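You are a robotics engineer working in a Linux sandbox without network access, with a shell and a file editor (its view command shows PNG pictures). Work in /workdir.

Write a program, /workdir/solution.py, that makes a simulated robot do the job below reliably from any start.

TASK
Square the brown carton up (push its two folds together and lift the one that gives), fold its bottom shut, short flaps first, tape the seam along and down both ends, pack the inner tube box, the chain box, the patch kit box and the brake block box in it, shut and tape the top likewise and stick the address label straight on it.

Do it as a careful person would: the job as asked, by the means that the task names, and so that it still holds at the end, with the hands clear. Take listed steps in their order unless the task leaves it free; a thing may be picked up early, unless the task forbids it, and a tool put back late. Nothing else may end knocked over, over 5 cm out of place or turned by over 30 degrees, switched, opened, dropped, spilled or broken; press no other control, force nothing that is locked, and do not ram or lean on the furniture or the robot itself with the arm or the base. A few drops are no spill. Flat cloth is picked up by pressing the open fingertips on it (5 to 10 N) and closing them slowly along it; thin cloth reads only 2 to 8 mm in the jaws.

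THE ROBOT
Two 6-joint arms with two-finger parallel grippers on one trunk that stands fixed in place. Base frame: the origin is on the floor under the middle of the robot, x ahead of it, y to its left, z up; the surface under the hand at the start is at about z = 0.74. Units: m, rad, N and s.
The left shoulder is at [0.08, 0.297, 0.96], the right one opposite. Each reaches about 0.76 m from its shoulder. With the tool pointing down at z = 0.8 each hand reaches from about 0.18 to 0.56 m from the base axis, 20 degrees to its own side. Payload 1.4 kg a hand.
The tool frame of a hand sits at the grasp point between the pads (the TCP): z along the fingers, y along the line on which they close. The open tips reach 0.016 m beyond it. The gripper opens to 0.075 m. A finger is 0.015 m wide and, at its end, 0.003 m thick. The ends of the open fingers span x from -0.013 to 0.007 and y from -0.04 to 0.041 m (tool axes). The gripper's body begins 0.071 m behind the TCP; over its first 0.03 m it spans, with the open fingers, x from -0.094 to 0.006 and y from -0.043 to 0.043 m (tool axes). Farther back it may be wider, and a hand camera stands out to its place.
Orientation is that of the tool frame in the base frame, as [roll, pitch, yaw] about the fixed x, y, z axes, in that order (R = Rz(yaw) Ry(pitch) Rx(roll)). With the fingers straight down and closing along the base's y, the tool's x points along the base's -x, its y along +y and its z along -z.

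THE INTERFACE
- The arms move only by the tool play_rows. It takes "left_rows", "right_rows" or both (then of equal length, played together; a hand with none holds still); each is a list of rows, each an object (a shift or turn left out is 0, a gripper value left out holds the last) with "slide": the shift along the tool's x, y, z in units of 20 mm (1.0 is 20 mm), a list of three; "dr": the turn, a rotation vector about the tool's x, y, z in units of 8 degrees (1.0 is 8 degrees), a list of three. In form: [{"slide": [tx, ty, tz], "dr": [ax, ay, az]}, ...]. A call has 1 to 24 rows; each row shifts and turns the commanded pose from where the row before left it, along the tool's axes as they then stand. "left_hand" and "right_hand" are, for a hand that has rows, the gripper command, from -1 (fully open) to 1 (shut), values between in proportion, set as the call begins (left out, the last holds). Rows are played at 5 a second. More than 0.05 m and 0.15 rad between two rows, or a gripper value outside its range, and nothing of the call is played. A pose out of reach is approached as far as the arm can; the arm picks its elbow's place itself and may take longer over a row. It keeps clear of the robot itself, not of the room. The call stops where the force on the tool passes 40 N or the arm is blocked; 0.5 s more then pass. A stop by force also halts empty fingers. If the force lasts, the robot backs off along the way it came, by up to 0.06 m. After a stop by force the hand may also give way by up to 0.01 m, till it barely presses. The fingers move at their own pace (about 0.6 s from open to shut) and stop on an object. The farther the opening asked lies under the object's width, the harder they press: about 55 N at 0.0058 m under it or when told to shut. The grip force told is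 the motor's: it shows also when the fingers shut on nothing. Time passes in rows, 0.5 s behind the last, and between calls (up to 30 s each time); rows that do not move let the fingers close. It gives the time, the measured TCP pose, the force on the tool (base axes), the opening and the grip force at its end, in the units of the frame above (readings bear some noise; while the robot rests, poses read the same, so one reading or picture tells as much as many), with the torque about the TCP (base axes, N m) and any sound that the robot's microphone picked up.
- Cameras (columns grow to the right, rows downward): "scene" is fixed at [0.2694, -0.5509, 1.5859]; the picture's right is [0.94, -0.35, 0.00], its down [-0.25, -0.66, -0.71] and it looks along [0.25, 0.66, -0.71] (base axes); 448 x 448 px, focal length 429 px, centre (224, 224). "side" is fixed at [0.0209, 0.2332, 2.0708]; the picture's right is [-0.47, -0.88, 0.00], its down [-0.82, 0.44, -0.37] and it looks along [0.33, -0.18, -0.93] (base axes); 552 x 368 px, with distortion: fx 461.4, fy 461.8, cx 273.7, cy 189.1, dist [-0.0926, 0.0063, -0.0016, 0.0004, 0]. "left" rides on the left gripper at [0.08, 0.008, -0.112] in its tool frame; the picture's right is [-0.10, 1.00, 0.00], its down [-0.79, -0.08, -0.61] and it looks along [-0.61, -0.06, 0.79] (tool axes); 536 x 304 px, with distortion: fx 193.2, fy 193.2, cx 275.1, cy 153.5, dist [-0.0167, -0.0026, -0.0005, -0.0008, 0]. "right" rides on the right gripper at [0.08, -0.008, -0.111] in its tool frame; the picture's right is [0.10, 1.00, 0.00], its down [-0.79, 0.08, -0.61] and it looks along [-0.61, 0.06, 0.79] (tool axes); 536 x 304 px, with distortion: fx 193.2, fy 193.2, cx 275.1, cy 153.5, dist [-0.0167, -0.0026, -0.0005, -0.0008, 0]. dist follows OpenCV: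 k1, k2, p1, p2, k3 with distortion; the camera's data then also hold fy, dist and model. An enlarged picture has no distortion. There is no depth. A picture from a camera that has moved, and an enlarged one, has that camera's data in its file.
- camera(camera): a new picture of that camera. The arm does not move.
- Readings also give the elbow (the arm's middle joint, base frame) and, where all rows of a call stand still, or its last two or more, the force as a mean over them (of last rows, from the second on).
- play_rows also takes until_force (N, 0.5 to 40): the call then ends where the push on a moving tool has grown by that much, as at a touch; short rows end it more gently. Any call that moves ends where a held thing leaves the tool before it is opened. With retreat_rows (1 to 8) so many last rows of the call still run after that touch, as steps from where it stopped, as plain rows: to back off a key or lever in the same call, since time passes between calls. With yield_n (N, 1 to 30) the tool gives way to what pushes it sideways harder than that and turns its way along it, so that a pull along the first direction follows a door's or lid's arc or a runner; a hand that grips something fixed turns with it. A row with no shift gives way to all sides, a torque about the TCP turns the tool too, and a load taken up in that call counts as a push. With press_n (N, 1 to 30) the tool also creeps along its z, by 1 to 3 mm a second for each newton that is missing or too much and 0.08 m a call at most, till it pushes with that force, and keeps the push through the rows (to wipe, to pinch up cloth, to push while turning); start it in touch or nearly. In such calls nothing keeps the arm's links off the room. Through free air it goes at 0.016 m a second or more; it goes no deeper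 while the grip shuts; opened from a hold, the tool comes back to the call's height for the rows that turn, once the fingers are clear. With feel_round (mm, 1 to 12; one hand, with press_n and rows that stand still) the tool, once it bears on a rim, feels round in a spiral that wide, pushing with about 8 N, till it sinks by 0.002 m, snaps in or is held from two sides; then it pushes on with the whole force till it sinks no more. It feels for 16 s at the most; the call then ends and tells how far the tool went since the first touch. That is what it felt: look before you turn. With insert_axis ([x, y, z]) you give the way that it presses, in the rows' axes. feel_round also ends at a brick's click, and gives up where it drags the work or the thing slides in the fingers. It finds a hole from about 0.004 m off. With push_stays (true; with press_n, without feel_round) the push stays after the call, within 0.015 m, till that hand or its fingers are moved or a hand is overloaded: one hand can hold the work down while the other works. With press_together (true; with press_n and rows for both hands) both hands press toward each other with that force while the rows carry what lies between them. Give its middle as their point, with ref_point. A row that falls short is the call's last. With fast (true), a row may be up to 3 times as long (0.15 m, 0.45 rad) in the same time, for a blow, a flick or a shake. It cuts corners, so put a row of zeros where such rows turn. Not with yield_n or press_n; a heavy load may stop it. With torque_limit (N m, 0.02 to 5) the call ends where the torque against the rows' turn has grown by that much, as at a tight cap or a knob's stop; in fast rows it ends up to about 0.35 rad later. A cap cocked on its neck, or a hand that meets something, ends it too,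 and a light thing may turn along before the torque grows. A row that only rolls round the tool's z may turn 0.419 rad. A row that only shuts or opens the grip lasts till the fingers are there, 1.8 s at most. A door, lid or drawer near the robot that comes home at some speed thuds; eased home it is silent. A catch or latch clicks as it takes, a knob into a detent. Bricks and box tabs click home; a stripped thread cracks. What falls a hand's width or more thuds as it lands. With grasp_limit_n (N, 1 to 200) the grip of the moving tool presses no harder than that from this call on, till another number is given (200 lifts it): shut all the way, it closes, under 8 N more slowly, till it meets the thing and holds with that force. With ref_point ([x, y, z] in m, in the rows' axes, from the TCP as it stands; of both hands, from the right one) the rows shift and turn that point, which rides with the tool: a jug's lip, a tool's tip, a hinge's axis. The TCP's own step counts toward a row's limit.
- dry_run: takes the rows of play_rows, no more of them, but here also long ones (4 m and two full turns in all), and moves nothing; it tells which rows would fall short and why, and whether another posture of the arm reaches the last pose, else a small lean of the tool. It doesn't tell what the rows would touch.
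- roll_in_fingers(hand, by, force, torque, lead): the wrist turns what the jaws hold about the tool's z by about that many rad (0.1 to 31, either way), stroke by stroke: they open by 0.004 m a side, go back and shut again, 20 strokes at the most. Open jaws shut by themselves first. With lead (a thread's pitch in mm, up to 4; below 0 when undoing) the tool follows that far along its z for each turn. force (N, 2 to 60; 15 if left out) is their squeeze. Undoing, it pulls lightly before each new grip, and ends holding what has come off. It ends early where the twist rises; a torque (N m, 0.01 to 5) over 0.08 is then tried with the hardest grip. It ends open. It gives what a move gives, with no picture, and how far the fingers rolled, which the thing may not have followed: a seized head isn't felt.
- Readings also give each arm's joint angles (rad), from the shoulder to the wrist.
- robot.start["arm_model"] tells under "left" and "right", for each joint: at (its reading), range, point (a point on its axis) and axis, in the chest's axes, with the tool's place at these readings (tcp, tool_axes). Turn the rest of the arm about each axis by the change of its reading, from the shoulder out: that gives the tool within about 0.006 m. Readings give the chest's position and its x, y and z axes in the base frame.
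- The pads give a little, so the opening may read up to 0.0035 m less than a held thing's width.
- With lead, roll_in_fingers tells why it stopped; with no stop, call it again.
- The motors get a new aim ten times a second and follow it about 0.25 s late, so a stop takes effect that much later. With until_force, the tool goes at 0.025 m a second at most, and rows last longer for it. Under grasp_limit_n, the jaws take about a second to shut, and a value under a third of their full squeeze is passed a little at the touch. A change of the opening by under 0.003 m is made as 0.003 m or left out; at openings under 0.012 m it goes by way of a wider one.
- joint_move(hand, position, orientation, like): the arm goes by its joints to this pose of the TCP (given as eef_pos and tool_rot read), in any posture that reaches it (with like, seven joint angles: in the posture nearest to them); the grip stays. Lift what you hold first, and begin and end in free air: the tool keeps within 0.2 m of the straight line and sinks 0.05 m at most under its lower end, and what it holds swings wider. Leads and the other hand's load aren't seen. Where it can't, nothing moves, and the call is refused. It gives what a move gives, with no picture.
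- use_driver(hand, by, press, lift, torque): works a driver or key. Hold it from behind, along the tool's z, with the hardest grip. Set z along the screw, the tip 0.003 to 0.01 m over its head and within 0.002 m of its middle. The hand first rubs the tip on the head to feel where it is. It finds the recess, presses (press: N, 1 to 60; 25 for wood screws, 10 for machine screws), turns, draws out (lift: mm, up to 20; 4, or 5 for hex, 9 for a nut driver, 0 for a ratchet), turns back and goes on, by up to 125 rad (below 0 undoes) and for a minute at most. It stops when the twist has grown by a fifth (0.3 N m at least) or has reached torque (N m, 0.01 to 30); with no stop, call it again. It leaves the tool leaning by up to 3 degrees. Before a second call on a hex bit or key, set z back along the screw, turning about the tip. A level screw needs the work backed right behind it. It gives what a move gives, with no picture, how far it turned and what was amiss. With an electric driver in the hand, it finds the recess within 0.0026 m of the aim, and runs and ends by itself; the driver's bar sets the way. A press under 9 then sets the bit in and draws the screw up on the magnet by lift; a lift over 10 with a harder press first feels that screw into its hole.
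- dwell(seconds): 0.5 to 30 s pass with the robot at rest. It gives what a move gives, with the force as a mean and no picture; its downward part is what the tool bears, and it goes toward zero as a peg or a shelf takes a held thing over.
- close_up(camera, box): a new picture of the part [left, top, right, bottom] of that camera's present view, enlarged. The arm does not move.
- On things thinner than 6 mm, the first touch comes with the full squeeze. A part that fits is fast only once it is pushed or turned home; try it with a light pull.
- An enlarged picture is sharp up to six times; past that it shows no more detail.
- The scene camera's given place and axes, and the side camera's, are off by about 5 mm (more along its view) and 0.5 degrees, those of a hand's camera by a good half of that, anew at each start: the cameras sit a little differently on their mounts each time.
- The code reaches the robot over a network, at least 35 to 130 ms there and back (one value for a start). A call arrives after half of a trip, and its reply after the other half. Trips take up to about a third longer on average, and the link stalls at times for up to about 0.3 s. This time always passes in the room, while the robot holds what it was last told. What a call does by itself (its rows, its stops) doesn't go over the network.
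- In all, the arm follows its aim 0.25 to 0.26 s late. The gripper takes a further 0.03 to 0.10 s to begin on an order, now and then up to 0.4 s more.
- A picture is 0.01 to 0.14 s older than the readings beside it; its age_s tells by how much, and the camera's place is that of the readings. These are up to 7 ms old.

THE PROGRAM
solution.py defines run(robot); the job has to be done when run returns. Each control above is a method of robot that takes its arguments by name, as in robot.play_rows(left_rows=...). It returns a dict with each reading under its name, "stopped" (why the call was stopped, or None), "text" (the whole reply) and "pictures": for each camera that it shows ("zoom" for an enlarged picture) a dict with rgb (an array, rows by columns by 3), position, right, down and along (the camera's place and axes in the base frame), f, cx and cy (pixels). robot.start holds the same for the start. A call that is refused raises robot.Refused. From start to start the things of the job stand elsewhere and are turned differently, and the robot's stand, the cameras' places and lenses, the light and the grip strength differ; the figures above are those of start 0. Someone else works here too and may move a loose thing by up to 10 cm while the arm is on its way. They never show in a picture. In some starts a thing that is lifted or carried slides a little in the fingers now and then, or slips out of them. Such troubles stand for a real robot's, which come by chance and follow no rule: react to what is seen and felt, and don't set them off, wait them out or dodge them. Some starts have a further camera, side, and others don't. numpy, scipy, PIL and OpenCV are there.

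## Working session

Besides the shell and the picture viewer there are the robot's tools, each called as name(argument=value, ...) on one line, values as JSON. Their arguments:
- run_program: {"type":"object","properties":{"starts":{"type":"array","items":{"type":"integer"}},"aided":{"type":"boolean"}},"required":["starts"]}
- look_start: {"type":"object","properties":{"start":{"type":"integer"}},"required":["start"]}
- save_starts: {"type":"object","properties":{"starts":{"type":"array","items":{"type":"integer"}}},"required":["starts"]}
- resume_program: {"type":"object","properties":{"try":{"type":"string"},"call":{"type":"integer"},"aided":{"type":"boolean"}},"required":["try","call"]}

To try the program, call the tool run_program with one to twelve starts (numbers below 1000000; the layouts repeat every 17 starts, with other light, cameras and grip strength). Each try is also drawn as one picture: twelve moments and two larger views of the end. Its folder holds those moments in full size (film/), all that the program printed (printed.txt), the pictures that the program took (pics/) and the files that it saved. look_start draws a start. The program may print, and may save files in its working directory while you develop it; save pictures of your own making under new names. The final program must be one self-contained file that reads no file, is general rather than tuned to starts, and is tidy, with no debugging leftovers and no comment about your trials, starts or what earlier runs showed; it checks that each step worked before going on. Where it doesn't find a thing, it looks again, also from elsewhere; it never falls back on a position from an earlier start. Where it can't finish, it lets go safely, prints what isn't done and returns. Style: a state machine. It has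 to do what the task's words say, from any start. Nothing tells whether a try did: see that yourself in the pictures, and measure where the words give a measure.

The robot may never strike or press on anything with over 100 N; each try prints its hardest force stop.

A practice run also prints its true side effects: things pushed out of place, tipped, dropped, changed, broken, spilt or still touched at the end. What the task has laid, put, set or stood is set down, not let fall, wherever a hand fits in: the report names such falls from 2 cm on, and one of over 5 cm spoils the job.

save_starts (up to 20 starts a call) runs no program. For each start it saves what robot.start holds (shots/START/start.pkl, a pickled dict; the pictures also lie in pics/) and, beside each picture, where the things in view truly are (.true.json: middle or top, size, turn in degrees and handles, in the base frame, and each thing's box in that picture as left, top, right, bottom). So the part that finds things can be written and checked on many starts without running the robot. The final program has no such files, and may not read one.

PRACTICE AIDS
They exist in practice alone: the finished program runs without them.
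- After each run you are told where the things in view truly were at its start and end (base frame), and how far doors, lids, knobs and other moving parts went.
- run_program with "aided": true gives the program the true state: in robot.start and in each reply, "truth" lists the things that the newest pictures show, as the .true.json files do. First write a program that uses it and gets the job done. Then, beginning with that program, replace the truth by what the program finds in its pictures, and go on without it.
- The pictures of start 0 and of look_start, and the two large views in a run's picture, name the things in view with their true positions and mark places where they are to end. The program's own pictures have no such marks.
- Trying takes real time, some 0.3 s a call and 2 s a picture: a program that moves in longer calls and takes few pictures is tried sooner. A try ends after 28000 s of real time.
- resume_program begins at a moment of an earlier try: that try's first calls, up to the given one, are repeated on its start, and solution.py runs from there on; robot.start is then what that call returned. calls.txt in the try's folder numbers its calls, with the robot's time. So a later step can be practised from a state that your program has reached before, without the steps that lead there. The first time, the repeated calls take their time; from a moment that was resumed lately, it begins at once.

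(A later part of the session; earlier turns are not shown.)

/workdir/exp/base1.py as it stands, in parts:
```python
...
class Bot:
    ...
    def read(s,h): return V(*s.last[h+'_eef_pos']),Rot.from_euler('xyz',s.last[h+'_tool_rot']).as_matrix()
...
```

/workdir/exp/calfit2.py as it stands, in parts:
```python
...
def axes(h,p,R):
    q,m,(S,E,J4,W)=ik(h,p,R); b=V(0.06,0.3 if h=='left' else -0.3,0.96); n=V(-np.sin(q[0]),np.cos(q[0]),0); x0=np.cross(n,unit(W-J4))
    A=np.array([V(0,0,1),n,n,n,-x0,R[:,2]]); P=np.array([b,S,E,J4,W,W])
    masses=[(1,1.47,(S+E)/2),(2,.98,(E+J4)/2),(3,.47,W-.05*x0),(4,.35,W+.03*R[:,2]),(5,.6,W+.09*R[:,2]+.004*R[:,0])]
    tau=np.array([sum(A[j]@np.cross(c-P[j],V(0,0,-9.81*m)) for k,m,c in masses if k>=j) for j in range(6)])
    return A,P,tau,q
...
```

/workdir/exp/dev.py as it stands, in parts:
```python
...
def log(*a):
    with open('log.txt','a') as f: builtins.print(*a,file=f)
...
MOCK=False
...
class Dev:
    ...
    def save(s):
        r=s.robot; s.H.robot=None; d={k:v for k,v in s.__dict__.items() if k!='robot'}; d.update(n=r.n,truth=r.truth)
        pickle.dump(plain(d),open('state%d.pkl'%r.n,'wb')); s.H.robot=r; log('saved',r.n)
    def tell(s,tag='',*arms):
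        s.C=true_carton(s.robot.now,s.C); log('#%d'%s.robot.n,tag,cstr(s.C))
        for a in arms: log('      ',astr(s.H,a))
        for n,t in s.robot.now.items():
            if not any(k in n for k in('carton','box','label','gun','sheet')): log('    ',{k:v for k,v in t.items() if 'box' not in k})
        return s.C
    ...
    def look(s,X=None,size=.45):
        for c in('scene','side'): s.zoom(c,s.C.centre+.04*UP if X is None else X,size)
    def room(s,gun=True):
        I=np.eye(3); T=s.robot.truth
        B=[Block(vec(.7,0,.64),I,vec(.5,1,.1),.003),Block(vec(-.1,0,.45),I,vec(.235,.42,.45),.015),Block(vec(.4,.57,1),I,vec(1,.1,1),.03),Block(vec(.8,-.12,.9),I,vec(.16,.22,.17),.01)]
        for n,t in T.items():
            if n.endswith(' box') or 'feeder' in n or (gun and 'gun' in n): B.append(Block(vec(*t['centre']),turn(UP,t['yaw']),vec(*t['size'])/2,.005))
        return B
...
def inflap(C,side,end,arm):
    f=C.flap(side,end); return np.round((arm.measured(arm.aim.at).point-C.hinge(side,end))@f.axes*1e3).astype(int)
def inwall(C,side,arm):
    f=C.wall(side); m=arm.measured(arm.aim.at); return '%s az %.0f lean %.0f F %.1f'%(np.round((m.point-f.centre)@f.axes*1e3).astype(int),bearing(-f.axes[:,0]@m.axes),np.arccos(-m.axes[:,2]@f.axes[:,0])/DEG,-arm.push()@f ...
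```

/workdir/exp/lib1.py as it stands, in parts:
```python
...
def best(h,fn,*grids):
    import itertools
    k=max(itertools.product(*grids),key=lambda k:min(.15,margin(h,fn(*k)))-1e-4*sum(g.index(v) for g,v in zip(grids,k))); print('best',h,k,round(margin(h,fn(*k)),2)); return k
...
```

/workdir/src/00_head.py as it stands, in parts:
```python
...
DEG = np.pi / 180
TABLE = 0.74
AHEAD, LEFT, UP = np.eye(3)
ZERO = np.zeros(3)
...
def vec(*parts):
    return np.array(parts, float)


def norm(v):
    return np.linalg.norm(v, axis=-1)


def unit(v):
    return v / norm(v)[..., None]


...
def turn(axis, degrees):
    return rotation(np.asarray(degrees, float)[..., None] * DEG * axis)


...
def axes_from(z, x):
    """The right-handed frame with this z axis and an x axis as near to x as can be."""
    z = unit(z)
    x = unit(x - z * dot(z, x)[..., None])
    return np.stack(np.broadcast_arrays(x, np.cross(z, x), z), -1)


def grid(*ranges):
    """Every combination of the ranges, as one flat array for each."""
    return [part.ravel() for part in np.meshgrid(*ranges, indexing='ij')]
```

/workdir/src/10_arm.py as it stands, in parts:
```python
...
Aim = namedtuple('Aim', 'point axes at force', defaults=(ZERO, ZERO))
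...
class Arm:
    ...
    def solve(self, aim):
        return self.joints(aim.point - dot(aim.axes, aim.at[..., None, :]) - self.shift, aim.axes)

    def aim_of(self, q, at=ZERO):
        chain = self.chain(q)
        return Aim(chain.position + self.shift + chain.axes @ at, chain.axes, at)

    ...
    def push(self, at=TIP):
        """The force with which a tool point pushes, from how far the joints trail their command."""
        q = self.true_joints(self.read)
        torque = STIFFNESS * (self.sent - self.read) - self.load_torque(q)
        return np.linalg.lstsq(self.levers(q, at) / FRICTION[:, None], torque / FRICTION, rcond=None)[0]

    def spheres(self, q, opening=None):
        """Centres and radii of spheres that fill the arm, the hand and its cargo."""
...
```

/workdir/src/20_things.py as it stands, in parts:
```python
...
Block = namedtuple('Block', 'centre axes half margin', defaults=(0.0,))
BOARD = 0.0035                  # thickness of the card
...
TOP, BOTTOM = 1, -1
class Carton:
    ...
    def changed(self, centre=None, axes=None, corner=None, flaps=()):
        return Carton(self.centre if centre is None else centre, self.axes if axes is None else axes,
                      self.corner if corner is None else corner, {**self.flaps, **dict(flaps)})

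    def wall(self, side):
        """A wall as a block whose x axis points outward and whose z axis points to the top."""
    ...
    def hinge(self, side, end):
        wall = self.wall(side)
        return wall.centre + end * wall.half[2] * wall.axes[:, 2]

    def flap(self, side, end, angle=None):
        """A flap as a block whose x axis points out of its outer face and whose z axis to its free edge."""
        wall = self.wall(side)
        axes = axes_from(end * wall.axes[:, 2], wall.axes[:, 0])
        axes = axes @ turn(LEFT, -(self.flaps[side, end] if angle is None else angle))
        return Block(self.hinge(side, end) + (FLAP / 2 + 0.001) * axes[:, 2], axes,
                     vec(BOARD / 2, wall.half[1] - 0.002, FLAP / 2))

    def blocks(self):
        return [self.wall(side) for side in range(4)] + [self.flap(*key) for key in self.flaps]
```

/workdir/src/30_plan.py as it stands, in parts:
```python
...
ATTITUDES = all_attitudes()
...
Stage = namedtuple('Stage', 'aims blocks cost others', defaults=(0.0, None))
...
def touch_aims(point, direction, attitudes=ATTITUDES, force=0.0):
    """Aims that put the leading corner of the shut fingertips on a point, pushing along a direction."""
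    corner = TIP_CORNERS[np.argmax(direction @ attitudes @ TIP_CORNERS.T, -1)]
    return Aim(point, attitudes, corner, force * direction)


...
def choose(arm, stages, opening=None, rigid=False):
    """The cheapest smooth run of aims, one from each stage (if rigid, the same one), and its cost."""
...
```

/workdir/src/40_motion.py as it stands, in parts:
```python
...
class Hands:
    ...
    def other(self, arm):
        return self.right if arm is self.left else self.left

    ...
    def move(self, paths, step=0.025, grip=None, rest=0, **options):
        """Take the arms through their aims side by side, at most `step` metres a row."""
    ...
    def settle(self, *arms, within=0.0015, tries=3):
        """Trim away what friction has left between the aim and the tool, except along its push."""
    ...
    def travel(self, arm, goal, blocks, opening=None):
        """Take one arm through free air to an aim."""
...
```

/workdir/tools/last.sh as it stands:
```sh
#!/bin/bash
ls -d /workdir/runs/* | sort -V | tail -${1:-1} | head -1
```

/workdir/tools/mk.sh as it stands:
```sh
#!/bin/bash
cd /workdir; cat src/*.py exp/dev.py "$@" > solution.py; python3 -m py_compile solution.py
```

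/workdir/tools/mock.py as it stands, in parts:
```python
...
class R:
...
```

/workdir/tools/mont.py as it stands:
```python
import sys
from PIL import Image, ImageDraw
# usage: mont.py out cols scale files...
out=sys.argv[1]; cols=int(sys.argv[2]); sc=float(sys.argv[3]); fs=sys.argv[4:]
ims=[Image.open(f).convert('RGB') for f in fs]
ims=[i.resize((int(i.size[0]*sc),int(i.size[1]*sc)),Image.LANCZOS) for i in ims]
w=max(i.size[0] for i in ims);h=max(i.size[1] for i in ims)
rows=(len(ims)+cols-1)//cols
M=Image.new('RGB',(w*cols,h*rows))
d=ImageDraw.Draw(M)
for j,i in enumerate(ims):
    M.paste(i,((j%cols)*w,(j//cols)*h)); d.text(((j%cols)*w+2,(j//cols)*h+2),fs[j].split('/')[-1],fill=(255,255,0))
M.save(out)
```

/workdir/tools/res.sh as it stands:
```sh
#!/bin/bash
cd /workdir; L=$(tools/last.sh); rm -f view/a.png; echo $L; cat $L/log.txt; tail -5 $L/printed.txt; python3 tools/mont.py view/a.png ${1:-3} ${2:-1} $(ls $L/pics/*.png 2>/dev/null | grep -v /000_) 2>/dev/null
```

```bash
cd /workdir
cat > exp/e22.py <<'E'
def cone(n,leans):
    le,az,ro=grid(leans,np.arange(0,360,5),np.arange(0,360,5))
    return axes_from(n,UP+.1*AHEAD)@turn(UP,az)@turn(LEFT,le)@turn(UP,ro)
def carry_plan(D,arm,poses,side,F,spot=ZERO):
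    C=poses[0]; w=C.wall(side); u=unit(C.centre-w.centre); A=cone(u,[57,60]); A=A[np.abs(A[:,:,0]@u+.05)<.2]; st=[]
    p=w.centre+w.axes@(spot+vec(BOARD/2,0,0))
    at=touch_aims(p,u,A).at
    for c,gap in [(C,.025)]+[(c,0) for c in poses]+[(poses[-1],.025)]:
        M=c.axes@C.axes.T
        aims=Aim(c.centre+M@(p-C.centre-gap*u),M@A,at,M@u*F*(gap==0))
        st.append(Stage(aims,D.room()[:3]+D.room()[4:]))
    return choose(arm,st,0,True)
def run(robot):
    D=Dev(robot,'/workdir/runs/016_start14/state76.pkl'); H=D.H; L,R=H.arms
    C=D.tell('start',L,R); poses=[C]
    for a in np.arange(0,91,10):
        h=.1312*np.sin(a*DEG)+.0835*np.cos(a*DEG)
        poses.append(C.changed(vec(C.centre[0]-.02*a/90,C.centre[1]+.08*a/90,TABLE+h+.012),turn(LEFT,a)@C.axes))
    poses.append(poses[-1].changed(poses[-1].centre-.014*UP))
    P={}
    for a,s in((L,0),(R,2)): P[a],c=carry_plan(D,a,poses,s,8); log(c,(a.solve(P[a][0])/DEG).round(),(a.solve(P[a][-1])/DEG).round(),P[a][0].axes[:,2])
    B=D.room()[:3]+D.room()[4:]+C.blocks()
    for a in P: H.travel(a,P[a][0],B,0)
    H.settle(L,R); D.tell('ready',L,R)
    H.move({a:P[a][1]._replace(force=ZERO) for a in P},step=.006); D.tell('touch',L,R)
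    H.move({a:P[a][1] for a in P},step=.004); D.tell('squeeze',L,R); D.look()
    for i in range(2,len(poses)):
        H.move({a:P[a][i] for a in P},step=.008); c=D.tell('carry %d'%(i*10-20)); log('     ',inwall(c,0,L),inwall(c,2,R),*[((a.sent-a.read)/DEG).round(1) for a in P])
        if c.corner<75: return
    H.move({a:P[a][-2] for a in P},step=.005); D.tell('down',L,R); D.look(); D.P=[P[L],P[R]]; D.save()
    H.move({a:[P[a][-2]._replace(force=ZERO),P[a][-1]] for a in P},step=.006); D.tell('free'); D.save()
E
tools/mk.sh exp/e22.py && python3 tools/mock.py runs/016_start14/state76.pkl | cut -c1-200 | sed -n '4,6p;$p'
```

```text
0.0 [-37.  26. 148. -62.  -0. -24.] [-13.  50.  75.  73. -39. -24.] [ 0.738 -0.567 -0.366]
0.38414720741586134 [-16.  24. 161. -70.  46.   3.] [ 2. 46. 75. 78. 32. 13.] [ 0.801  0.521 -0.294]
#81 ready [ 0.41  -0.122  0.823] yaw 88/0 z [ 1.   -0.03 -0.  ] th 86 
mock ok: 19 calls 107 rows ~35 s, cpu 0.8
```

resume_program(try="016_start14", call=76, aided=true)

```text
start 14: the program ran to its end; ended at 180 s after 22 calls; force stops 0; side effects: none; picture: runs/059_start14/film.png
truly, at the start (base frame, m): brown carton middle [0.4, -0.04, 0.742], turned -90.0 degrees; inner tube box middle [0.32, 0.155, 0.761], turned 2.0 degrees; brown carton inside top [0.355, -0.04, 0.823], turned -90.0 degrees; chain box middle [0.298, 0.248, 0.755], turned 59.0 degrees; patch kit box middle [0.45, 0.15, 0.752], turned -93.0 degrees; brake block box middle [0.423, 0.265, 0.755], turned -76.0 degrees; address label middle [0.575, 0.19, 0.815], turned -90.0 degrees; brown carton left bottom flap middle [0.313, -0.01, 0.748], turned to 0.0 degrees (shut 90.0, open 0.0); brown carton front bottom flap middle [0.309, -0.04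, 0.742], turned to 0.0 degrees (shut 90.0, open 0.0); brown carton back bottom flap middle [0.309, -0.2, 0.751], turned to 0.0 degrees (shut 90.0, open 0.0); brown carton left wall middle [0.4, -0.01, 0.748], turned to 2.0 degrees (shut 90.0, open 0.0); brown carton right bottom flap middle [0.312, -0.23, 0.745], turned to -0.0 degrees (shut 90.0, open 0.0); brown carton back wall middle [0.4, -0.2, 0.751], turned to 178.0 degrees (shut 90.0, open 0.0); brown carton right wall middle [0.4, -0.23, 0.745], turned to 2.0 degrees (shut 90.0, open 0.0); brown carton left top flap middle [0.487, -0.01, 0.748], turned to 0.0 degrees (shut 90.0, open 0.0); brown carton front top flap middle [0.491, -0.04, 0.742], turned to 0.0 degrees (shut 90.0, open 0.0)
truly, at the end (base frame, m): brown carton middle [0.305, -0.032, 0.871], turned -89.0 degrees; inner tube box middle [0.32, 0.155, 0.761], turned 2.0 degrees; brown carton inside top [0.387, -0.03, 0.916], turned -89.0 degrees; chain box middle [0.298, 0.248, 0.755], turned 59.0 degrees; patch kit box middle [0.45, 0.15, 0.752], turned -93.0 degrees; brake block box middle [0.423, 0.265, 0.755], turned -76.0 degrees; address label middle [0.575, 0.19, 0.815], turned -90.0 degrees; brown carton right wall middle [0.388, -0.155, 0.871], turned to 80.8 degrees (shut 90.0, open 0.0); brown carton left wall middle [0.384, 0.069, 0.871], turned to 80.8 degrees (shut 90.0, open 0.0); brown carton right bottom flap middle [0.388, -0.155, 0.959], turned to 0.1 degrees (shut 90.0, open 0.0); brown carton left top flap middle [0.384, 0.069, 0.784], turned to 0.0 degrees (shut 90.0, open 0.0); brown carton left bottom flap middle [0.384, 0.069, 0.959], turned to 0.0 degrees (shut 90.0, open 0.0); brown carton right top flap middle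 [0.388, -0.155, 0.784], turned to -0.0 degrees (shut 90.0, open 0.0); brown carton back wall middle [0.467, -0.054, 0.871], turned to 99.2 degrees (shut 90.0, open 0.0); brown carton back bottom flap middle [0.467, -0.054, 0.963], turned to 0.0 degrees (shut 90.0, open 0.0); brown carton back top flap middle [0.468, -0.054, 0.78], turned to -0.4 degrees (shut 90.0, open 0.0)
truly, parts that move: brown carton left bottom flap turns from 90 (shut) to 0 (open) degrees: 0 at the start, 0 to 0 on the way, 0 at the end; brown carton front bottom flap turns from 90 (shut) to 0 (open) degrees: 0 at the start, 0 to 0.2 on the way, 0.2 at the end; brown carton back bottom flap turns from 90 (shut) to 0 (open) degrees: 0 at the start, 0 to 0 on the way, 0 at the end; brown carton left wall turns from 90 (shut) to 0 (open) degrees: 2 at the start, 2 to 85.8 on the way, 80.8 at the end; brown carton right bottom flap turns from 90 (shut) to 0 (open) degrees: -0 at the start, -0 to 0.1 on the way, 0.1 at the end; brown carton back wall turns from 90 (shut) to 0 (open) degrees: 178 at the start, 94.2 to 178 on the way, 99.2 at the end; brown carton right wall turns from 90 (shut) to 0 (open) degrees: 2 at the start, 2 to 85.8 on the way, 80.8 at the end; brown carton left top flap turns from 90 (shut) to 0 (open) degrees: 0 at the start, 0 to 0 on the way, 0 at the end
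```

```bash
cd /workdir && tools/res.sh 4 0.6 | cut -c1-220
```

```text
/workdir/runs/059_start14
#76 start [ 0.41  -0.122  0.823] yaw 88/0 z [ 1.   -0.03 -0.  ] th 86 
       l [0.41  0.16  0.934] err [0 0 0] dq [ 0.2 -0.3  0.   0.4  0.4  0.5] F [0.3 1.8 2.7] w 0.0000
       r [ 0.41  -0.337  0.894] err [0 0 0] dq [-0.   0.1 -0.2  0.6 -0.  -0.4] F [-0.2 -0.3  0.7] w 0.0000
0.0 [-37.  26. 148. -62.  -0. -24.] [-13.  50.  75.  73. -39. -24.] [ 0.738 -0.567 -0.366]
0.3872422930162345 [-16.  24. 161. -70.  46.   3.] [ 2. 46. 75. 78. 32. 13.] [ 0.801  0.521 -0.294]
#80 ready [ 0.41  -0.122  0.823] yaw 88/0 z [ 1.   -0.03 -0.  ] th 86 
       l [0.414 0.016 0.825] err [0 0 1] dq [-0.1 -0.4  0.1 -0.8  0.6 -0.8] F [-1.6  2.   2.4] w 0.0000
       r [ 0.406 -0.26   0.823] err [1 0 0] dq [ 0.   0.4 -0.1 -0.2 -0.6  0.6] F [ 2.   1.  -1.3] w 0.0000
#81 touch [ 0.41  -0.122  0.824] yaw 88/0 z [ 1.   -0.03  0.  ] th 86 
       l [ 0.413 -0.009  0.825] err [ 0 -1  1] dq [ 0.1 -0.  -0.3  1.3  0.1 -0.7] F [ 2.4 -2.2 -2.5] w 0.0000
       r [ 0.406 -0.235  0.823] err [0 1 0] dq [-0.1  0.5 -0.1 -1.1 -0.4  0.8] F [ 0.7 -0.1  0.3] w 0.0000
#82 squeeze [ 0.411 -0.123  0.826] yaw 87/1 z [ 1.   -0.05 -0.  ] th 85 
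       l [ 0.416 -0.014  0.833] err [ 2 -6  8] dq [-0.7 -0.4 -0.5 -3.9 -6.1 -2.6] F [-2.4 -6.7  1.7] w 0.0000
       r [ 0.402 -0.231  0.821] err [-4  4 -2] dq [ 0.4 -0.1 -0.1  1.8  6.7  2. ] F [-2.8  6.2  1.4] w 0.0000
#85 carry 0 [ 0.412 -0.123  0.838] yaw 87/2 z [ 1.   -0.06 -0.  ] th 83 
      [-3  5 -1] az -68 lean 54 F 3.6 [-2  3 -3] az 89 lean 58 F 5.8 [-0.6 -0.9 -0.5 -0.7 -6.  -2.5] [ 0.5 -0.5  0.1  1.3  6.7  1.8]
#86 carry 10 [ 0.412 -0.114  0.863] yaw 87/0 z [ 0.99 -0.05 -0.14] th 83 
      [-2  5 -1] az -70 lean 54 F 3.9 [-2  3 -3] az 90 lean 58 F 8.5 [-0.4 -0.2 -0.4 -1.7 -6.6 -3.2] [ 0.7 -0.2 -0.4  2.4  4.3  1.9]
#87 carry 20 [ 0.409 -0.104  0.879] yaw 87/-1 z [ 0.95 -0.05 -0.32] th 82 
      [-2  5 -2] az -70 lean 54 F 3.5 [-2  3 -2] az 89 lean 58 F 5.1 [-0.4 -0.2 -1.  -1.2 -6.4 -2.9] [ 0.5 -0.3 -0.1  1.7  4.6  2.5]
#88 carry 30 [ 0.408 -0.095  0.893] yaw 87/-1 z [ 0.88 -0.05 -0.48] th 82 
      [-1  4 -1] az -70 lean 54 F 5.8 [-2  3 -2] az 89 lean 58 F 5.2 [-0.4  0.2 -0.4 -2.1 -6.6 -2.9] [0.4 0.  0.  1.3 4.7 2.8]
#89 carry 40 [ 0.404 -0.087  0.901] yaw 87/-1 z [ 0.78 -0.05 -0.63] th 82 
      [-1  4 -2] az -71 lean 54 F 5.9 [-2  2 -1] az 89 lean 58 F 6.3 [-0.4  0.3 -0.7 -1.6 -6.2 -2.9] [ 0.6  0.2 -0.4  1.1  4.6  2.5]
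#90 carry 50 [ 0.4   -0.077  0.907] yaw 88/-2 z [ 0.65 -0.05 -0.76] th 82 
      [-1  4 -1] az -71 lean 54 F 6.3 [-2  2 -1] az 89 lean 58 F 6.1 [-0.5  0.4 -0.8 -1.5 -5.9 -1.6] [ 0.4  0.2 -0.1  0.2  4.7  2.3]
#91 carry 60 [ 0.399 -0.068  0.908] yaw 88/-2 z [ 0.52 -0.05 -0.85] th 82 
      [-1  4 -1] az -71 lean 54 F 6.6 [-2  1 -1] az 89 lean 58 F 5.8 [-0.4  0.2 -0.2 -1.5 -6.2 -1.5] [ 0.4  0.3 -0.1  0.4  4.9  2.5]
#92 carry 70 [ 0.396 -0.059  0.904] yaw 89/-2 z [ 0.36 -0.05 -0.93] th 82 
      [-1  4 -1] az -72 lean 54 F 6.1 [-2  0 -1] az 89 lean 59 F 6.5 [-0.3  0.4 -0.4 -0.9 -6.4 -1.4] [ 0.3  0.5 -0.2  0.3  6.3  2.3]
#93 carry 80 [ 0.392 -0.051  0.895] yaw 90/-2 z [ 0.19 -0.04 -0.98] th 82 
      [ 0  4 -2] az -72 lean 54 F 5.7 [-2  0 -2] az 89 lean 59 F 7.1 [-0.3  0.5 -0.5 -0.7 -6.2 -1.1] [ 0.4  0.4 -0.3 -0.   6.3  2.4]
#94 carry 90 [ 0.391 -0.042  0.882] yaw 90/-2 z [ 0.03 -0.03 -1.  ] th 82 
      [ 0  3 -2] az -71 lean 53 F 6.9 [-2  0 -3] az 89 lean 60 F 6.8 [-0.4  0.2  0.  -0.4 -6.1 -1.3] [0.3 0.2 0.1 0.1 6.4 2.5]
#95 down [ 0.389 -0.042  0.872] yaw 91/-0 z [-0. -0. -1.] th 81 
       l [0.392 0.068 0.871] err [ 1 -3  5] dq [-0.4  0.3  0.5 -3.3 -5.3 -1.7] F [ 0.5 -8.3 -0.7] w 0.0000
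       r [ 0.39  -0.151  0.874] err [1 4 2] dq [ 0.5  0.2  0.3 -1.8  6.1  2.4] F [ 0.7  8.2 -0.3] w 0.0000
saved 97
#98 free [ 0.386 -0.043  0.871] yaw 91/-0 z [ 0. -0. -1.] th 81 
saved 98
```

```bash
cd /workdir
cat > exp/e23.py <<'E'
def fold_plan(D,arm,C,side,end,angles,r=.062,others=None,also=()):
    stages=[]; u=unit(C.wall(side).centre-C.centre)
    for i,a in enumerate(angles):
        c=C.changed(flaps={(k,end):max(a,0) for k in (side,)+tuple(also)})
        f=C.flap(side,end,max(a,0)); n=f.axes[:,0]
        p=C.hinge(side,end)+r*(UP*np.cos(a*DEG)-u*np.sin(a*DEG))+n*BOARD/2
        lean=np.arccos(-ATTITUDES[:,:,2]@n)/DEG
        att=ATTITUDES[(lean<70)&((lean>50)&(np.abs(ATTITUDES[:,:,0]@n)<.3)|(a>25))]
        aims=touch_aims(p,-n,att,1.5*(a>0))
        blocks=D.room()[:3]+[b._replace(margin=.004) for b in c.blocks()[:4]]+[c.flap(k,end)._replace(margin=-.01 if k==side else .004) for k in range(4)]
        stages.append(Stage(aims,blocks,.3*(-att[:,:,2]@n)*(a<60),None if others is None else others[i]))
    return choose(arm,stages,0)
def run(robot):
    D=Dev(robot,'/workdir/runs/059_start14/state98.pkl'); H=D.H; L,R=H.arms
    C=D.tell('start',L,R)
    angles=[-20,0,5,10,20,30,45,60,75,90,105,120,135]
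    pl,cl=fold_plan(D,L,C,0,BOTTOM,angles,also=(2,))
    pr,cr=fold_plan(D,R,C,2,BOTTOM,angles,also=(0,),others=[L.spheres(L.solve(a),0) for a in pl])
    log('cost',cl,cr)
    if MOCK:
        for a,b in zip(pl,pr): log((L.solve(a)/DEG).round(),a.axes[:,2].round(2),a.axes[:,0].round(2),(R.solve(b)/DEG).round(),b.axes[:,2].round(2),b.axes[:,0].round(2))
    B=D.room()[:3]+C.blocks()
    H.travel(L,pl[0],B); H.travel(R,pr[0],B); H.settle(L,R); D.tell('ready',L,R); D.save()
    if MOCK: return
    for i in range(1,13):
        H.move({L:pl[i],R:pr[i]},step=.006); c=D.tell('at %d'%angles[i]); log('      ',inflap(c,0,BOTTOM,L),inflap(c,2,BOTTOM,R),L.push().round(1),R.push().round(1))
        if c.corner<60: return
        if i in(5,7,9,10,12):
            if i in(9,12): D.look()
            H.move({L:pl[i-1::-1],R:pr[i-1::-1]},step=.02); D.tell('free')
            if i<12: H.move({L:pl[1:i],R:pr[1:i]},step=.02)
    D.look(); D.save()
E
tools/mk.sh exp/e23.py && python3 tools/mock.py runs/059_start14/state98.pkl | cut -c1-200 | tail -n +4
```

```text
cost 3.2294866962628572 106.7320834835702
[-20.  17.  87.  64. -28. -13.] [-0.   -0.5  -0.87] [-0.98  0.15 -0.09] [ 17. -17. 128.  24.   3.  17.] [ 0.66  0.26 -0.71] [-0.74  0.08 -0.66]
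[-23.  19.  85.  64. -27. -16.] [-0.   -0.5  -0.87] [-0.98  0.15 -0.09] [ 22. -15. 126.  24.  -0.  20.] [ 0.66  0.26 -0.71] [-0.74  0.08 -0.66]
[-24.  19.  84.  64. -27. -17.] [-0.   -0.5  -0.87] [-0.98  0.15 -0.09] [ 22. -13. 122.  26.  -0.  20.] [ 0.66  0.26 -0.71] [-0.74  0.08 -0.66]
[-34.  21.  76.  69.  -7. -14.] [ 0.13 -0.22 -0.97] [-0.93  0.32 -0.2 ] [ 23. -12. 122.  26.  -1.  21.] [ 0.66  0.26 -0.71] [-0.74  0.08 -0.66]
[-35.  22.  75.  69.  -6. -16.] [ 0.13 -0.22 -0.97] [-0.93  0.32 -0.2 ] [ 25. -11. 121.  25.  -2.  22.] [ 0.66  0.26 -0.71] [-0.74  0.08 -0.66]
[-38.  24.  73.  69.  -6.   2.] [ 0.13 -0.22 -0.97] [-0.75  0.62 -0.24] [ 27. -10. 121.  24.  -4.  24.] [ 0.66  0.26 -0.71] [-0.74  0.08 -0.66]
[-41.  26.  73.  67.  -5.  19.] [ 0.13 -0.22 -0.97] [-0.48  0.84 -0.26] [ 19.  -6. 121.  22.  16.  23.] [ 0.52  0.48 -0.71] [-0.83  0.11 -0.54]
[-43.  26.  75.  64.  -4.  36.] [ 0.13 -0.22 -0.97] [-0.16  0.96 -0.24] [ 15.   5. 113.  29.  32.  21.] [ 0.32  0.63 -0.71] [-0.93  0.07 -0.35]
[-44.  27.  77.  61.  -4.  35.] [ 0.13 -0.22 -0.97] [-0.16  0.96 -0.24] [ 18.   5. 115.  25.  30.   5.] [ 0.32  0.63 -0.71] [-0.82 -0.2  -0.54]
[-46.  31.  75.  60.  -4.  34.] [ 0.13 -0.22 -0.97] [-0.16  0.96 -0.24] [ 19.   6. 117.  21.  30.   5.] [ 0.32  0.63 -0.71] [-0.82 -0.2  -0.54]
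[-45.  31.  78.  56.  -4.  34.] [ 0.13 -0.22 -0.97] [-0.16  0.96 -0.24] [ 19.   7. 120.  18.  30.   5.] [ 0.32  0.63 -0.71] [-0.82 -0.2  -0.54]
[-46.  29.  84.  52.  -4.  34.] [ 0.13 -0.22 -0.97] [-0.16  0.96 -0.24] [ 23.  14. 108.  33.  18.   7.] [ 0.25  0.43 -0.87] [-0.89 -0.25 -0.38]
[-45.  28.  88.  49.  -4.  35.] [ 0.13 -0.22 -0.97] [-0.16  0.96 -0.24] [ 31.  10. 117.  23.  -0.   1.] [ 0.43  0.25 -0.87] [-0.75 -0.43 -0.5 ]
#103 ready [ 0.386 -0.043  0.871] yaw 91/-0 z [ 0. -0. -1.] th 81 
       l [0.379 0.091 0.978] err [-5 -1  1] dq [ 0.  0. -0.  0.  0. -0.] F [0. 0. 0.] w 0.0000
       r [ 0.384 -0.176  0.973] err [-5  2 -3] dq [-0.  0. -0.  0.  0.  0.] F [-0. -0.  0.] w 0.0000
mock ok: 5 calls 29 rows ~9 s, cpu 0.5
```

```bash
cd /workdir && python3 - <<'E'
s=open('exp/e23.py').read()
s=s.replace("        stages.append(Stage(aims,blocks,","        blocks.append(Block(C.centre-.2*u,axes_from(UP,u),vec(.2,.5,.6),.01))\n        stages.append(Stage(aims,blocks,")
s=s.replace(",others=[L.spheres(L.solve(a),0) for a in pl]","")
open('exp/e23.py','w').write(s)
E
tools/mk.sh exp/e23.py && python3 tools/mock.py runs/059_start14/state98.pkl | cut -c1-200 | tail -n +4
```

```text
cost 57.73120803905779 55.986989719348614
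[-28. -10. 123.  23. -10. -10.] [ 0.52 -0.48 -0.71] [-0.72  0.19 -0.66] [  7.   5. 101.  54.  23.  11.] [ 0.25  0.43 -0.87] [-0.97  0.06 -0.25]
[-32.  -8. 120.  23.  -7. -13.] [ 0.52 -0.48 -0.71] [-0.72  0.19 -0.66] [ 11.   5. 100.  54.  22.  15.] [ 0.25  0.43 -0.87] [-0.97  0.06 -0.25]
[-33.  -7. 120.  23.  -7. -13.] [ 0.52 -0.48 -0.71] [-0.72  0.19 -0.66] [ 21.  -2. 107.  45.   5.  12.] [ 0.43  0.25 -0.87] [-0.88 -0.11 -0.47]
[-33.  -5. 115.  25.  -7. -13.] [ 0.52 -0.48 -0.71] [-0.72  0.19 -0.66] [ 22.  -1. 107.  45.   4.  13.] [ 0.43  0.25 -0.87] [-0.88 -0.11 -0.47]
[-35.  -3. 114.  24.  -5. -15.] [ 0.52 -0.48 -0.71] [-0.72  0.19 -0.66] [ 24.  -1. 106.  44.   3.  14.] [ 0.43  0.25 -0.87] [-0.88 -0.11 -0.47]
[-36.  -2. 114.  23.  -4. -16.] [ 0.52 -0.48 -0.71] [-0.72  0.19 -0.66] [ 24.   3. 102.  45.   3.  15.] [ 0.43  0.25 -0.87] [-0.88 -0.11 -0.47]
[-38.   0. 114.  21.  -3. -17.] [ 0.52 -0.48 -0.71] [-0.72  0.19 -0.66] [ 27.   4. 103.  43.   2.  17.] [ 0.43  0.25 -0.87] [-0.88 -0.11 -0.47]
[-31.   7. 110.  22. -22. -16.] [ 0.32 -0.63 -0.71] [-0.82  0.2  -0.54] [ 28.   6. 104.  40.   1.  18.] [ 0.43  0.25 -0.87] [-0.88 -0.11 -0.47]
[-36.   8. 112.  19. -19.   0.] [ 0.32 -0.63 -0.71] [-0.6   0.44 -0.66] [ 24.  12. 100.  43.  17.   8.] [ 0.25  0.43 -0.87] [-0.89 -0.25 -0.38]
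[-36.   9. 114.  16. -19.   0.] [ 0.32 -0.63 -0.71] [-0.6   0.44 -0.66] [ 24.  13. 103.  39.  17.   8.] [ 0.25  0.43 -0.87] [-0.89 -0.25 -0.38]
[-36.  10. 117.  12. -19.   0.] [ 0.32 -0.63 -0.71] [-0.6   0.44 -0.66] [ 24.  14. 106.  36.  17.   8.] [ 0.25  0.43 -0.87] [-0.89 -0.25 -0.38]
[-39.  19. 102.  31. -10.  -1.] [ 0.25 -0.43 -0.87] [-0.7   0.53 -0.47] [ 26.  13. 109.  32.  16. -11.] [ 0.25  0.43 -0.87] [-0.7  -0.53 -0.47]
[-47.  18. 107.  26.   8.   5.] [ 0.43 -0.25 -0.87] [-0.53  0.7  -0.47] [ 31.  10. 117.  23.  -0.   1.] [ 0.43  0.25 -0.87] [-0.75 -0.43 -0.5 ]
#103 ready [ 0.386 -0.043  0.871] yaw 91/-0 z [ 0. -0. -1.] th 81 
       l [0.379 0.091 0.973] err [-5 -1 -3] dq [-0. -0. -0.  0.  0. -0.] F [-0.  0.  0.] w 0.0000
       r [ 0.383 -0.175  0.977] err [-5  2  0] dq [-0.  0. -0. -0.  0. -0.] F [ 0.  0. -0.] w 0.0000
mock ok: 5 calls 31 rows ~10 s, cpu 0.3
```

```bash
cd /workdir && sed -i 's/^    return choose(arm,stages,0)/    log([round(posture_costs(arm,s,0)[1].min(),1) for s in stages])\n    return choose(arm,stages,0)/' exp/e23.py
tools/mk.sh exp/e23.py && python3 tools/mock.py runs/059_start14/state98.pkl | cut -c1-300 | sed -n 4,6p
```

```text
[np.float64(0.1), np.float64(0.1), np.float64(0.1), np.float64(0.1), np.float64(0.1), np.float64(0.1), np.float64(0.2), np.float64(0.0), np.float64(0.0), np.float64(0.0), np.float64(0.0), np.float64(0.3), np.float64(51.3)]
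[np.float64(0.1), np.float64(0.1), np.float64(0.1), np.float64(0.1), np.float64(0.1), np.float64(0.1), np.float64(0.2), np.float64(0.0), np.float64(0.0), np.float64(0.0), np.float64(0.0), np.float64(0.3), np.float64(51.2)]
cost 57.73120803905779 55.986989719348614
```

```bash
cd /workdir && sed -i 's/120,135\]/120,130]/; /posture_costs/d' exp/e23.py
tools/mk.sh exp/e23.py && python3 tools/mock.py runs/059_start14/state98.pkl | cut -c1-300 | sed -n 4p
```

```text
cost 3.8555199229505592 4.316288468890597
```

resume_program(try="059_start14", call=98, aided=true)

```text
start 14: the program ran to its end; ended at 248 s after 31 calls; force stops 0; side effects: none; picture: runs/060_start14/film.png
truly, at the start (base frame, m): brown carton middle [0.4, -0.04, 0.742], turned -90.0 degrees; inner tube box middle [0.32, 0.155, 0.761], turned 2.0 degrees; brown carton inside top [0.355, -0.04, 0.823], turned -90.0 degrees; chain box middle [0.298, 0.248, 0.755], turned 59.0 degrees; patch kit box middle [0.45, 0.15, 0.752], turned -93.0 degrees; brake block box middle [0.423, 0.265, 0.755], turned -76.0 degrees; address label middle [0.575, 0.19, 0.815], turned -90.0 degrees; brown carton left bottom flap middle [0.313, -0.01, 0.748], turned to 0.0 degrees (shut 90.0, open 0.0); brown carton front bottom flap middle [0.309, -0.04, 0.742], turned to 0.0 degrees (shut 90.0, open 0.0); brown carton back bottom flap middle [0.309, -0.2, 0.751], turned to 0.0 degrees (shut 90.0, open 0.0); brown carton left wall middle [0.4, -0.01, 0.748], turned to 2.0 degrees (shut 90.0, open 0.0); brown carton right bottom flap middle [0.312, -0.23, 0.745], turned to -0.0 degrees (shut 90.0, open 0.0); brown carton back wall middle [0.4, -0.2, 0.751], turned to 178.0 degrees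 (shut 90.0, open 0.0); brown carton right wall middle [0.4, -0.23, 0.745], turned to 2.0 degrees (shut 90.0, open 0.0); brown carton left top flap middle [0.487, -0.01, 0.748], turned to 0.0 degrees (shut 90.0, open 0.0); brown carton front top flap middle [0.491, -0.04, 0.742], turned to 0.0 degrees (shut 90.0, open 0.0)
truly, at the end (base frame, m): brown carton middle [0.317, -0.05, 0.871], turned -88.0 degrees; inner tube box middle [0.32, 0.155, 0.761], turned 2.0 degrees; brown carton inside top [0.399, -0.046, 0.916], turned -88.0 degrees; chain box middle [0.298, 0.248, 0.755], turned 59.0 degrees; patch kit box middle [0.45, 0.15, 0.752], turned -93.0 degrees; brake block box middle [0.423, 0.265, 0.755], turned -76.0 degrees; address label middle [0.575, 0.19, 0.815], turned -90.0 degrees; brown carton right bottom flap middle [0.403, -0.124, 0.935], turned to 65.2 degrees (shut 90.0, open 0.0); brown carton left bottom flap middle [0.394, 0.025, 0.933], turned to 68.3 degrees (shut 90.0, open 0.0); brown carton left wall middle [0.394, 0.062, 0.871], turned to 87.5 degrees (shut 90.0, open 0.0); brown carton right wall middle [0.404, -0.161, 0.871], turned to 87.5 degrees (shut 90.0, open 0.0); brown carton front bottom flap middle [0.316, -0.05, 0.963], turned to -1.5 degrees (shut 90.0, open 0.0); brown carton back bottom flap middle [0.482, -0.049, 0.963], turned to -1.5 degrees (shut 90.0, open 0.0); brown carton left top flap middle [0.394, 0.062, 0.784], turned to 0.0 degrees (shut 90.0, open 0.0); brown carton right top flap middle [0.403, -0.161, 0.784], turned to -0.0 degrees (shut 90.0, open 0.0); brown carton back wall middle [0.481, -0.049, 0.871], turned to 92.5 degrees (shut 90.0, open 0.0)
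truly, parts that move: brown carton left bottom flap turns from 90 (shut) to 0 (open) degrees: 0 at the start, 0 to 129.8 on the way, 68.3 at the end; brown carton front bottom flap turns from 90 (shut) to 0 (open) degrees: 0 at the start, -5.4 to 0.2 on the way, -1.5 at the end; brown carton back bottom flap turns from 90 (shut) to 0 (open) degrees: 0 at the start, -5 to 0 on the way, -1.5 at the end; brown carton left wall turns from 90 (shut) to 0 (open) degrees: 2 at the start, 2 to 87.6 on the way, 87.5 at the end; brown carton right bottom flap turns from 90 (shut) to 0 (open) degrees: -0 at the start, -0 to 122.4 on the way, 65.2 at the end; brown carton back wall turns from 90 (shut) to 0 (open) degrees: 178 at the start, 92.4 to 178 on the way, 92.5 at the end; brown carton right wall turns from 90 (shut) to 0 (open) degrees: 2 at the start, 2 to 87.6 on the way, 87.5 at the end; brown carton left top flap turns from 90 (shut) to 0 (open) degrees: 0 at the start, 0 to 0 on the way, 0 at the end
```

```bash
cd /workdir && tools/res.sh 4 0.6 | cut -c1-220
```

```text
/workdir/runs/060_start14
#98 start [ 0.386 -0.043  0.871] yaw 91/-0 z [ 0. -0. -1.] th 81 
       l [0.39  0.099 0.864] err [-1  2 -1] dq [-0.1 -0.5  0.3  0.3  0.4  0.4] F [-0.8  0.1 -0.3] w 0.0000
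       r [ 0.387 -0.181  0.875] err [-2  0  1] dq [-0.2  0.3 -0.2  0.4 -0.5 -0.5] F [ 0.3 -1.5  0.8] w 0.0000
cost 3.8555199229505592 4.316288468890597
#101 ready [ 0.386 -0.043  0.871] yaw 91/-0 z [ 0. -0. -1.] th 81 
       l [0.385 0.092 0.978] err [1 0 1] dq [ 0.   0.  -0.   0.6 -1.1 -0.8] F [-1.2 -0.3  0.6] w 0.0000
       r [ 0.389 -0.178  0.976] err [ 1  0 -1] dq [-0.  -0.2  0.1 -0.6 -0.4 -0.4] F [ 0.3 -0.8  0.7] w 0.0000
saved 101
#102 at 0 [ 0.386 -0.043  0.871] yaw 91/-0 z [ 0. -0. -1.] th 81 
       [ 3  1 60] [ 1  2 64] [ 0.4 -0.4 -0.5] [ 0.8  0.3 -0.9]
#103 at 5 [ 0.386 -0.044  0.871] yaw 92/0 z [-0.  0. -1.] th 81 B0=6 B2=5
       [ 1 -1 61] [-1 -2 64] [-0.1 -2.2  0.1] [ 1.   0.8 -0.4]
#104 at 10 [ 0.39  -0.044  0.872] yaw 91/0 z [ 0.    0.01 -1.  ] th 81 B0=7 B2=8
       [ 2  7 55] [-1 -2 63] [-0.5 -1.5  0.2] [ 0.9  2.  -1.5]
#105 at 20 [ 0.392 -0.044  0.871] yaw 90/-0 z [-0. -0. -1.] th 81 B0=14 B2=14
       [ 1  7 55] [-2 -3 62] [ 1.  -3.8 -1.2] [ 0.6  2.8 -2.1]
#106 at 30 [ 0.396 -0.046  0.871] yaw 91/0 z [ 0.  0. -1.] th 82 B0=21 B2=21
       [ 0  6 55] [ -1 -16  56] [ 1.7 -5.3 -3.8] [ 0.5  3.3 -1.9]
#107 free [ 0.389 -0.043  0.871] yaw 92/-0 z [-0. -0. -1.] th 82 B0=7 B2=7
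#109 at 45 [ 0.401 -0.046  0.871] yaw 91/-0 z [-0. -0. -1.] th 82 B0=38 B1=-3 B2=37 B3=-3
       [ 0  6 55] [ -2 -22  55] [ 0.6 -4.2 -3.1] [ 1.2  3.4 -2.1]
#110 at 60 [ 0.403 -0.047  0.871] yaw 91/-0 z [-0. -0. -1.] th 84 B0=54 B1=-5 B2=53 B3=-5
       [ 1  6 55] [ -3 -22  55] [-1.3 -4.  -3.7] [ 1.7  3.8 -5.3]
#111 free [ 0.397 -0.046  0.871] yaw 92/-0 z [-0. -0. -1.] th 84 B0=26 B2=25
#113 at 75 [ 0.402 -0.045  0.871] yaw 92/-0 z [-0. -0. -1.] th 87 B0=73 B1=-2 B2=72 B3=-2
       [ 1  6 58] [ -1 -21  58] [-1.7 -1.5 -2.6] [-0.4  2.2 -2.4]
#114 at 90 [ 0.401 -0.045  0.871] yaw 92/-0 z [-0. -0. -1.] th 88 B0=88 B2=89
       [ 1  6 59] [ -2 -21  59] [ 0.3 -2.5 -4.4] [ 1.3  2.2 -4.3]
#117 free [ 0.399 -0.044  0.871] yaw 92/0 z [ 0.  0. -1.] th 86 B0=45 B2=44
#119 at 105 [ 0.4   -0.048  0.871] yaw 92/0 z [ 0.  0. -1.] th 88 B0=105 B2=103
       [ 0  6 57] [ -2 -20  63] [ 0.7 -1.2 -3.6] [ 1.1  1.3 -4.3]
#120 free [ 0.4   -0.047  0.871] yaw 93/0 z [ 0.  0. -1.] th 87 B0=53 B2=52
#122 at 120 [ 0.398 -0.05   0.871] yaw 92/-0 z [ 0. -0. -1.] th 88 B0=120 B2=117
       [-1  6 56] [ -2 -18  67] [-0.1  0.9 -3.5] [ 1.1  0.2 -3.6]
#123 at 130 [ 0.398 -0.05   0.871] yaw 92/-0 z [ 0. -0. -1.] th 88 B0=129 B2=122
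       [-1  6 56] [ -3 -17  67] [ 0.4  0.7 -1.9] [ 1.1  0.5 -4.8]
#127 free [ 0.399 -0.05   0.871] yaw 93/0 z [-0. -0. -1.] th 88 B0=68 B2=65
saved 129
```

```bash
cd /workdir
cat > exp/e24.py <<'E'
def pinch_plan(D,arm,C,side,end,goal,yaw):
    f=C.flap(side,end); lat,tilt,flip=grid(np.arange(-.09,.091,.03),np.arange(-70,71,5),[-1,1])
    z=-turn(f.axes[:,0],tilt)@f.axes[:,2]; A=axes_from(z,np.cross(f.axes[:,0],z)*flip[:,None])
    p=C.hinge(side,end)+.062*f.axes[:,2]+lat[:,None]*f.axes[:,1]
    st=[]; n=7
    for part,back in [(0,.05)]+[(k/n,0) for k in range(n+1)]+[(1,.05)]:
        M=turn(UP,yaw*part); c=C.changed(C.centre+(goal-C.centre)*vec(1,1,0)*part,M@C.axes)
        aims=Aim(c.centre+(p-back*z-C.centre)@M.T,M@A)
        st.append(Stage(aims,D.room()[:3]+c.blocks()))
    return choose(arm,st,.04,True)
def run(robot):
    D=Dev(robot,'/workdir/runs/060_start14/state129.pkl'); H=D.H; L,R=H.arms
    C=D.tell('start',L,R); goal=vec(.38,-.06,0); best=None
    for a in(L,R):
        for side in(1,3):
            for yaw in(87,-93):
                P,c=pinch_plan(D,a,C,side,BOTTOM,goal,yaw); log(a.name,side,yaw,c,(a.solve(P[1])/DEG).round(),(a.solve(P[-2])/DEG).round(),P[1].point,P[1].axes[:,2])
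                if best is None or c<best[0]: best=c,a,P
    c,a,P=best; o=H.other(a); B=D.room()[:3]+C.blocks()
    H.travel(o,o.aim_of(vec(o.side*(40 if o is R else 0),-10,105,75,0,0)*DEG),B)
    H.travel(a,P[0],B,.04); H.settle(a); H.move({a:P[1]},step=.012); H.move({},grip={a:0},rest=3); D.tell('pinched',a); D.look()
    H.move({a:P[2:-1]},step=.015); D.tell('turned',a)
    H.move({},grip={a:.04},rest=2); H.move({a:P[-1]}); D.tell('free'); D.look(); D.save()
E
tools/mk.sh exp/e24.py && python3 tools/mock.py runs/060_start14/state129.pkl | cut -c1-200 | tail -n +4
```

```text
left 1 87 0.0 [-25.  29.  85.  22. -54.  38.] [-62.   0. 122.  12.  52. -39.] [ 0.481 -0.019  0.984] [ 0.029 -0.906 -0.422]
left 1 -93 213.90693638838127 [ -19.   32.   73.   64.  -28. -115.] [-41.  73.  14. 118. -18. -37.] [0.478 0.041 0.984] [-0.001 -0.501 -0.866]
left 3 87 0.0 [-30. -11. 133.   9. -49.  34.] [-80.  37.  69.  54.  63. -66.] [0.312 0.04  0.984] [ 0.051 -0.905 -0.422]
left 3 -93 161.60120719308117 [-59.  43.  44.  74.  -8.  27.] [-46.  30.  65.  98. -15. 136.] [ 0.318 -0.11   0.984] [ 0.039 -0.341 -0.939]
right 1 87 203.5980105560976 [ 45.  69.  14. 115. -17. -45.] [  65.   18.   91.   61.  -23. -117.] [0.48  0.011 0.984] [-0.006 -0.423 -0.906]
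right 1 -93 0.07182703424425264 [ 11.  34.  77.  50.  69. -67.] [ 47. -24. 147.  -5. -43.  22.] [ 0.484 -0.079  0.984] [-0.051  0.938 -0.342]
right 3 87 144.347087328803 [ 32.   9.  93.  85. -14. 121.] [21. 34. 58. 73. -4. 21.] [ 0.319 -0.14   0.984] [ 0.036 -0.257 -0.966]
right 3 -93 0.0 [ 37.   4. 102.  51.  27. -50.] [ 51.  28.  71.  58. -28.  45.] [ 0.315 -0.05   0.984] [-0.004  0.574 -0.819]
#136 pinched [ 0.399 -0.05   0.871] yaw 93/0 z [-0. -0. -1.] th 88 B0=68 B2=65
       l [ 0.485 -0.021  0.984] err [ 4 -2  1] dq [ 0.  0. -0.  0. -0.  0.] F [-0.  0.  0.] w 0.0000
#137 turned [ 0.399 -0.05   0.871] yaw 93/0 z [-0. -0. -1.] th 88 B0=68 B2=65
       l [0.354 0.026 0.983] err [ 0  2 -1] dq [-0. -0.  0. -0. -0.  0.] F [-0.  0.  0.] w 0.0000
#139 free [ 0.399 -0.05   0.871] yaw 93/0 z [-0. -0. -1.] th 88 B0=68 B2=65
mock ok: 10 calls 69 rows ~21 s, cpu 0.7
```

```bash
cd /workdir && python3 - <<'E'
s=open('exp/e24.py').read()
s=s.replace("c<best[0]","c<=best[0]")
f=open('exp/e23.py').read().split('def run')[0]
s=f+s+'''    if MOCK: D.C=C.changed(vec(.38,-.06,.871),turn(UP,-93)@C.axes)
    C=D.C; angles=[-20,0,5,10,15,20,30,45,60,75,90]; sl=1 if C.wall(1).axes[1,0]>0 else 3
    pl,cl=fold_plan(D,L,C,sl,BOTTOM,angles,also=(4-sl,)); pr,cr=fold_plan(D,R,C,4-sl,BOTTOM,angles,also=(sl,)); log('cost',cl,cr)
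    B=D.room()[:3]+C.blocks()
    H.travel(R,pr[0],B,0); H.travel(L,pl[0],B,0); H.settle(L,R); D.tell('ready',L,R); D.save()
    if MOCK: return
    for i in range(1,len(angles)):
        H.move({L:pl[i],R:pr[i]},step=.006); c=D.tell('at %d'%angles[i]); log('      ',inflap(c,sl,BOTTOM,L),inflap(c,4-sl,BOTTOM,R),L.push().round(1),R.push().round(1))
        if c.corner<60 or norm(L.push())>20: D.look(); return
    D.look(); D.save()
    H.move({L:pl[::-1],R:pr[::-1]},step=.02); D.tell('free'); D.look(); D.save()
'''
s=s.replace("c=C.changed(flaps={(k,end):max(a,0) for k in (side,)+tuple(also)})","c=C.changed(flaps={**{(k,end):90 for k in(0,2)},**{(k,end):max(a,0) for k in (side,)+tuple(also)}})")
open('exp/e24.py','w').write(s)
E
tools/mk.sh exp/e24.py && python3 tools/mock.py runs/060_start14/state129.pkl | cut -c1-200 | tail -n 5
```

```text
cost 2.514575110107967 2.1439885675346786
#144 ready [ 0.399 -0.05   0.871] yaw 93/0 z [-0. -0. -1.] th 88 B0=68 B2=65
       l [0.382 0.045 0.98 ] err [-3  1  0] dq [-0.  0. -0. -0.  0. -0.] F [ 0. -0. -0.] w 0.0000
       r [ 0.381 -0.165  0.984] err [7 0 4] dq [-0.  0. -0. -0.  0. -0.] F [ 0.  0. -0.] w 0.0000
mock ok: 15 calls 109 rows ~32 s, cpu 1.1
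```

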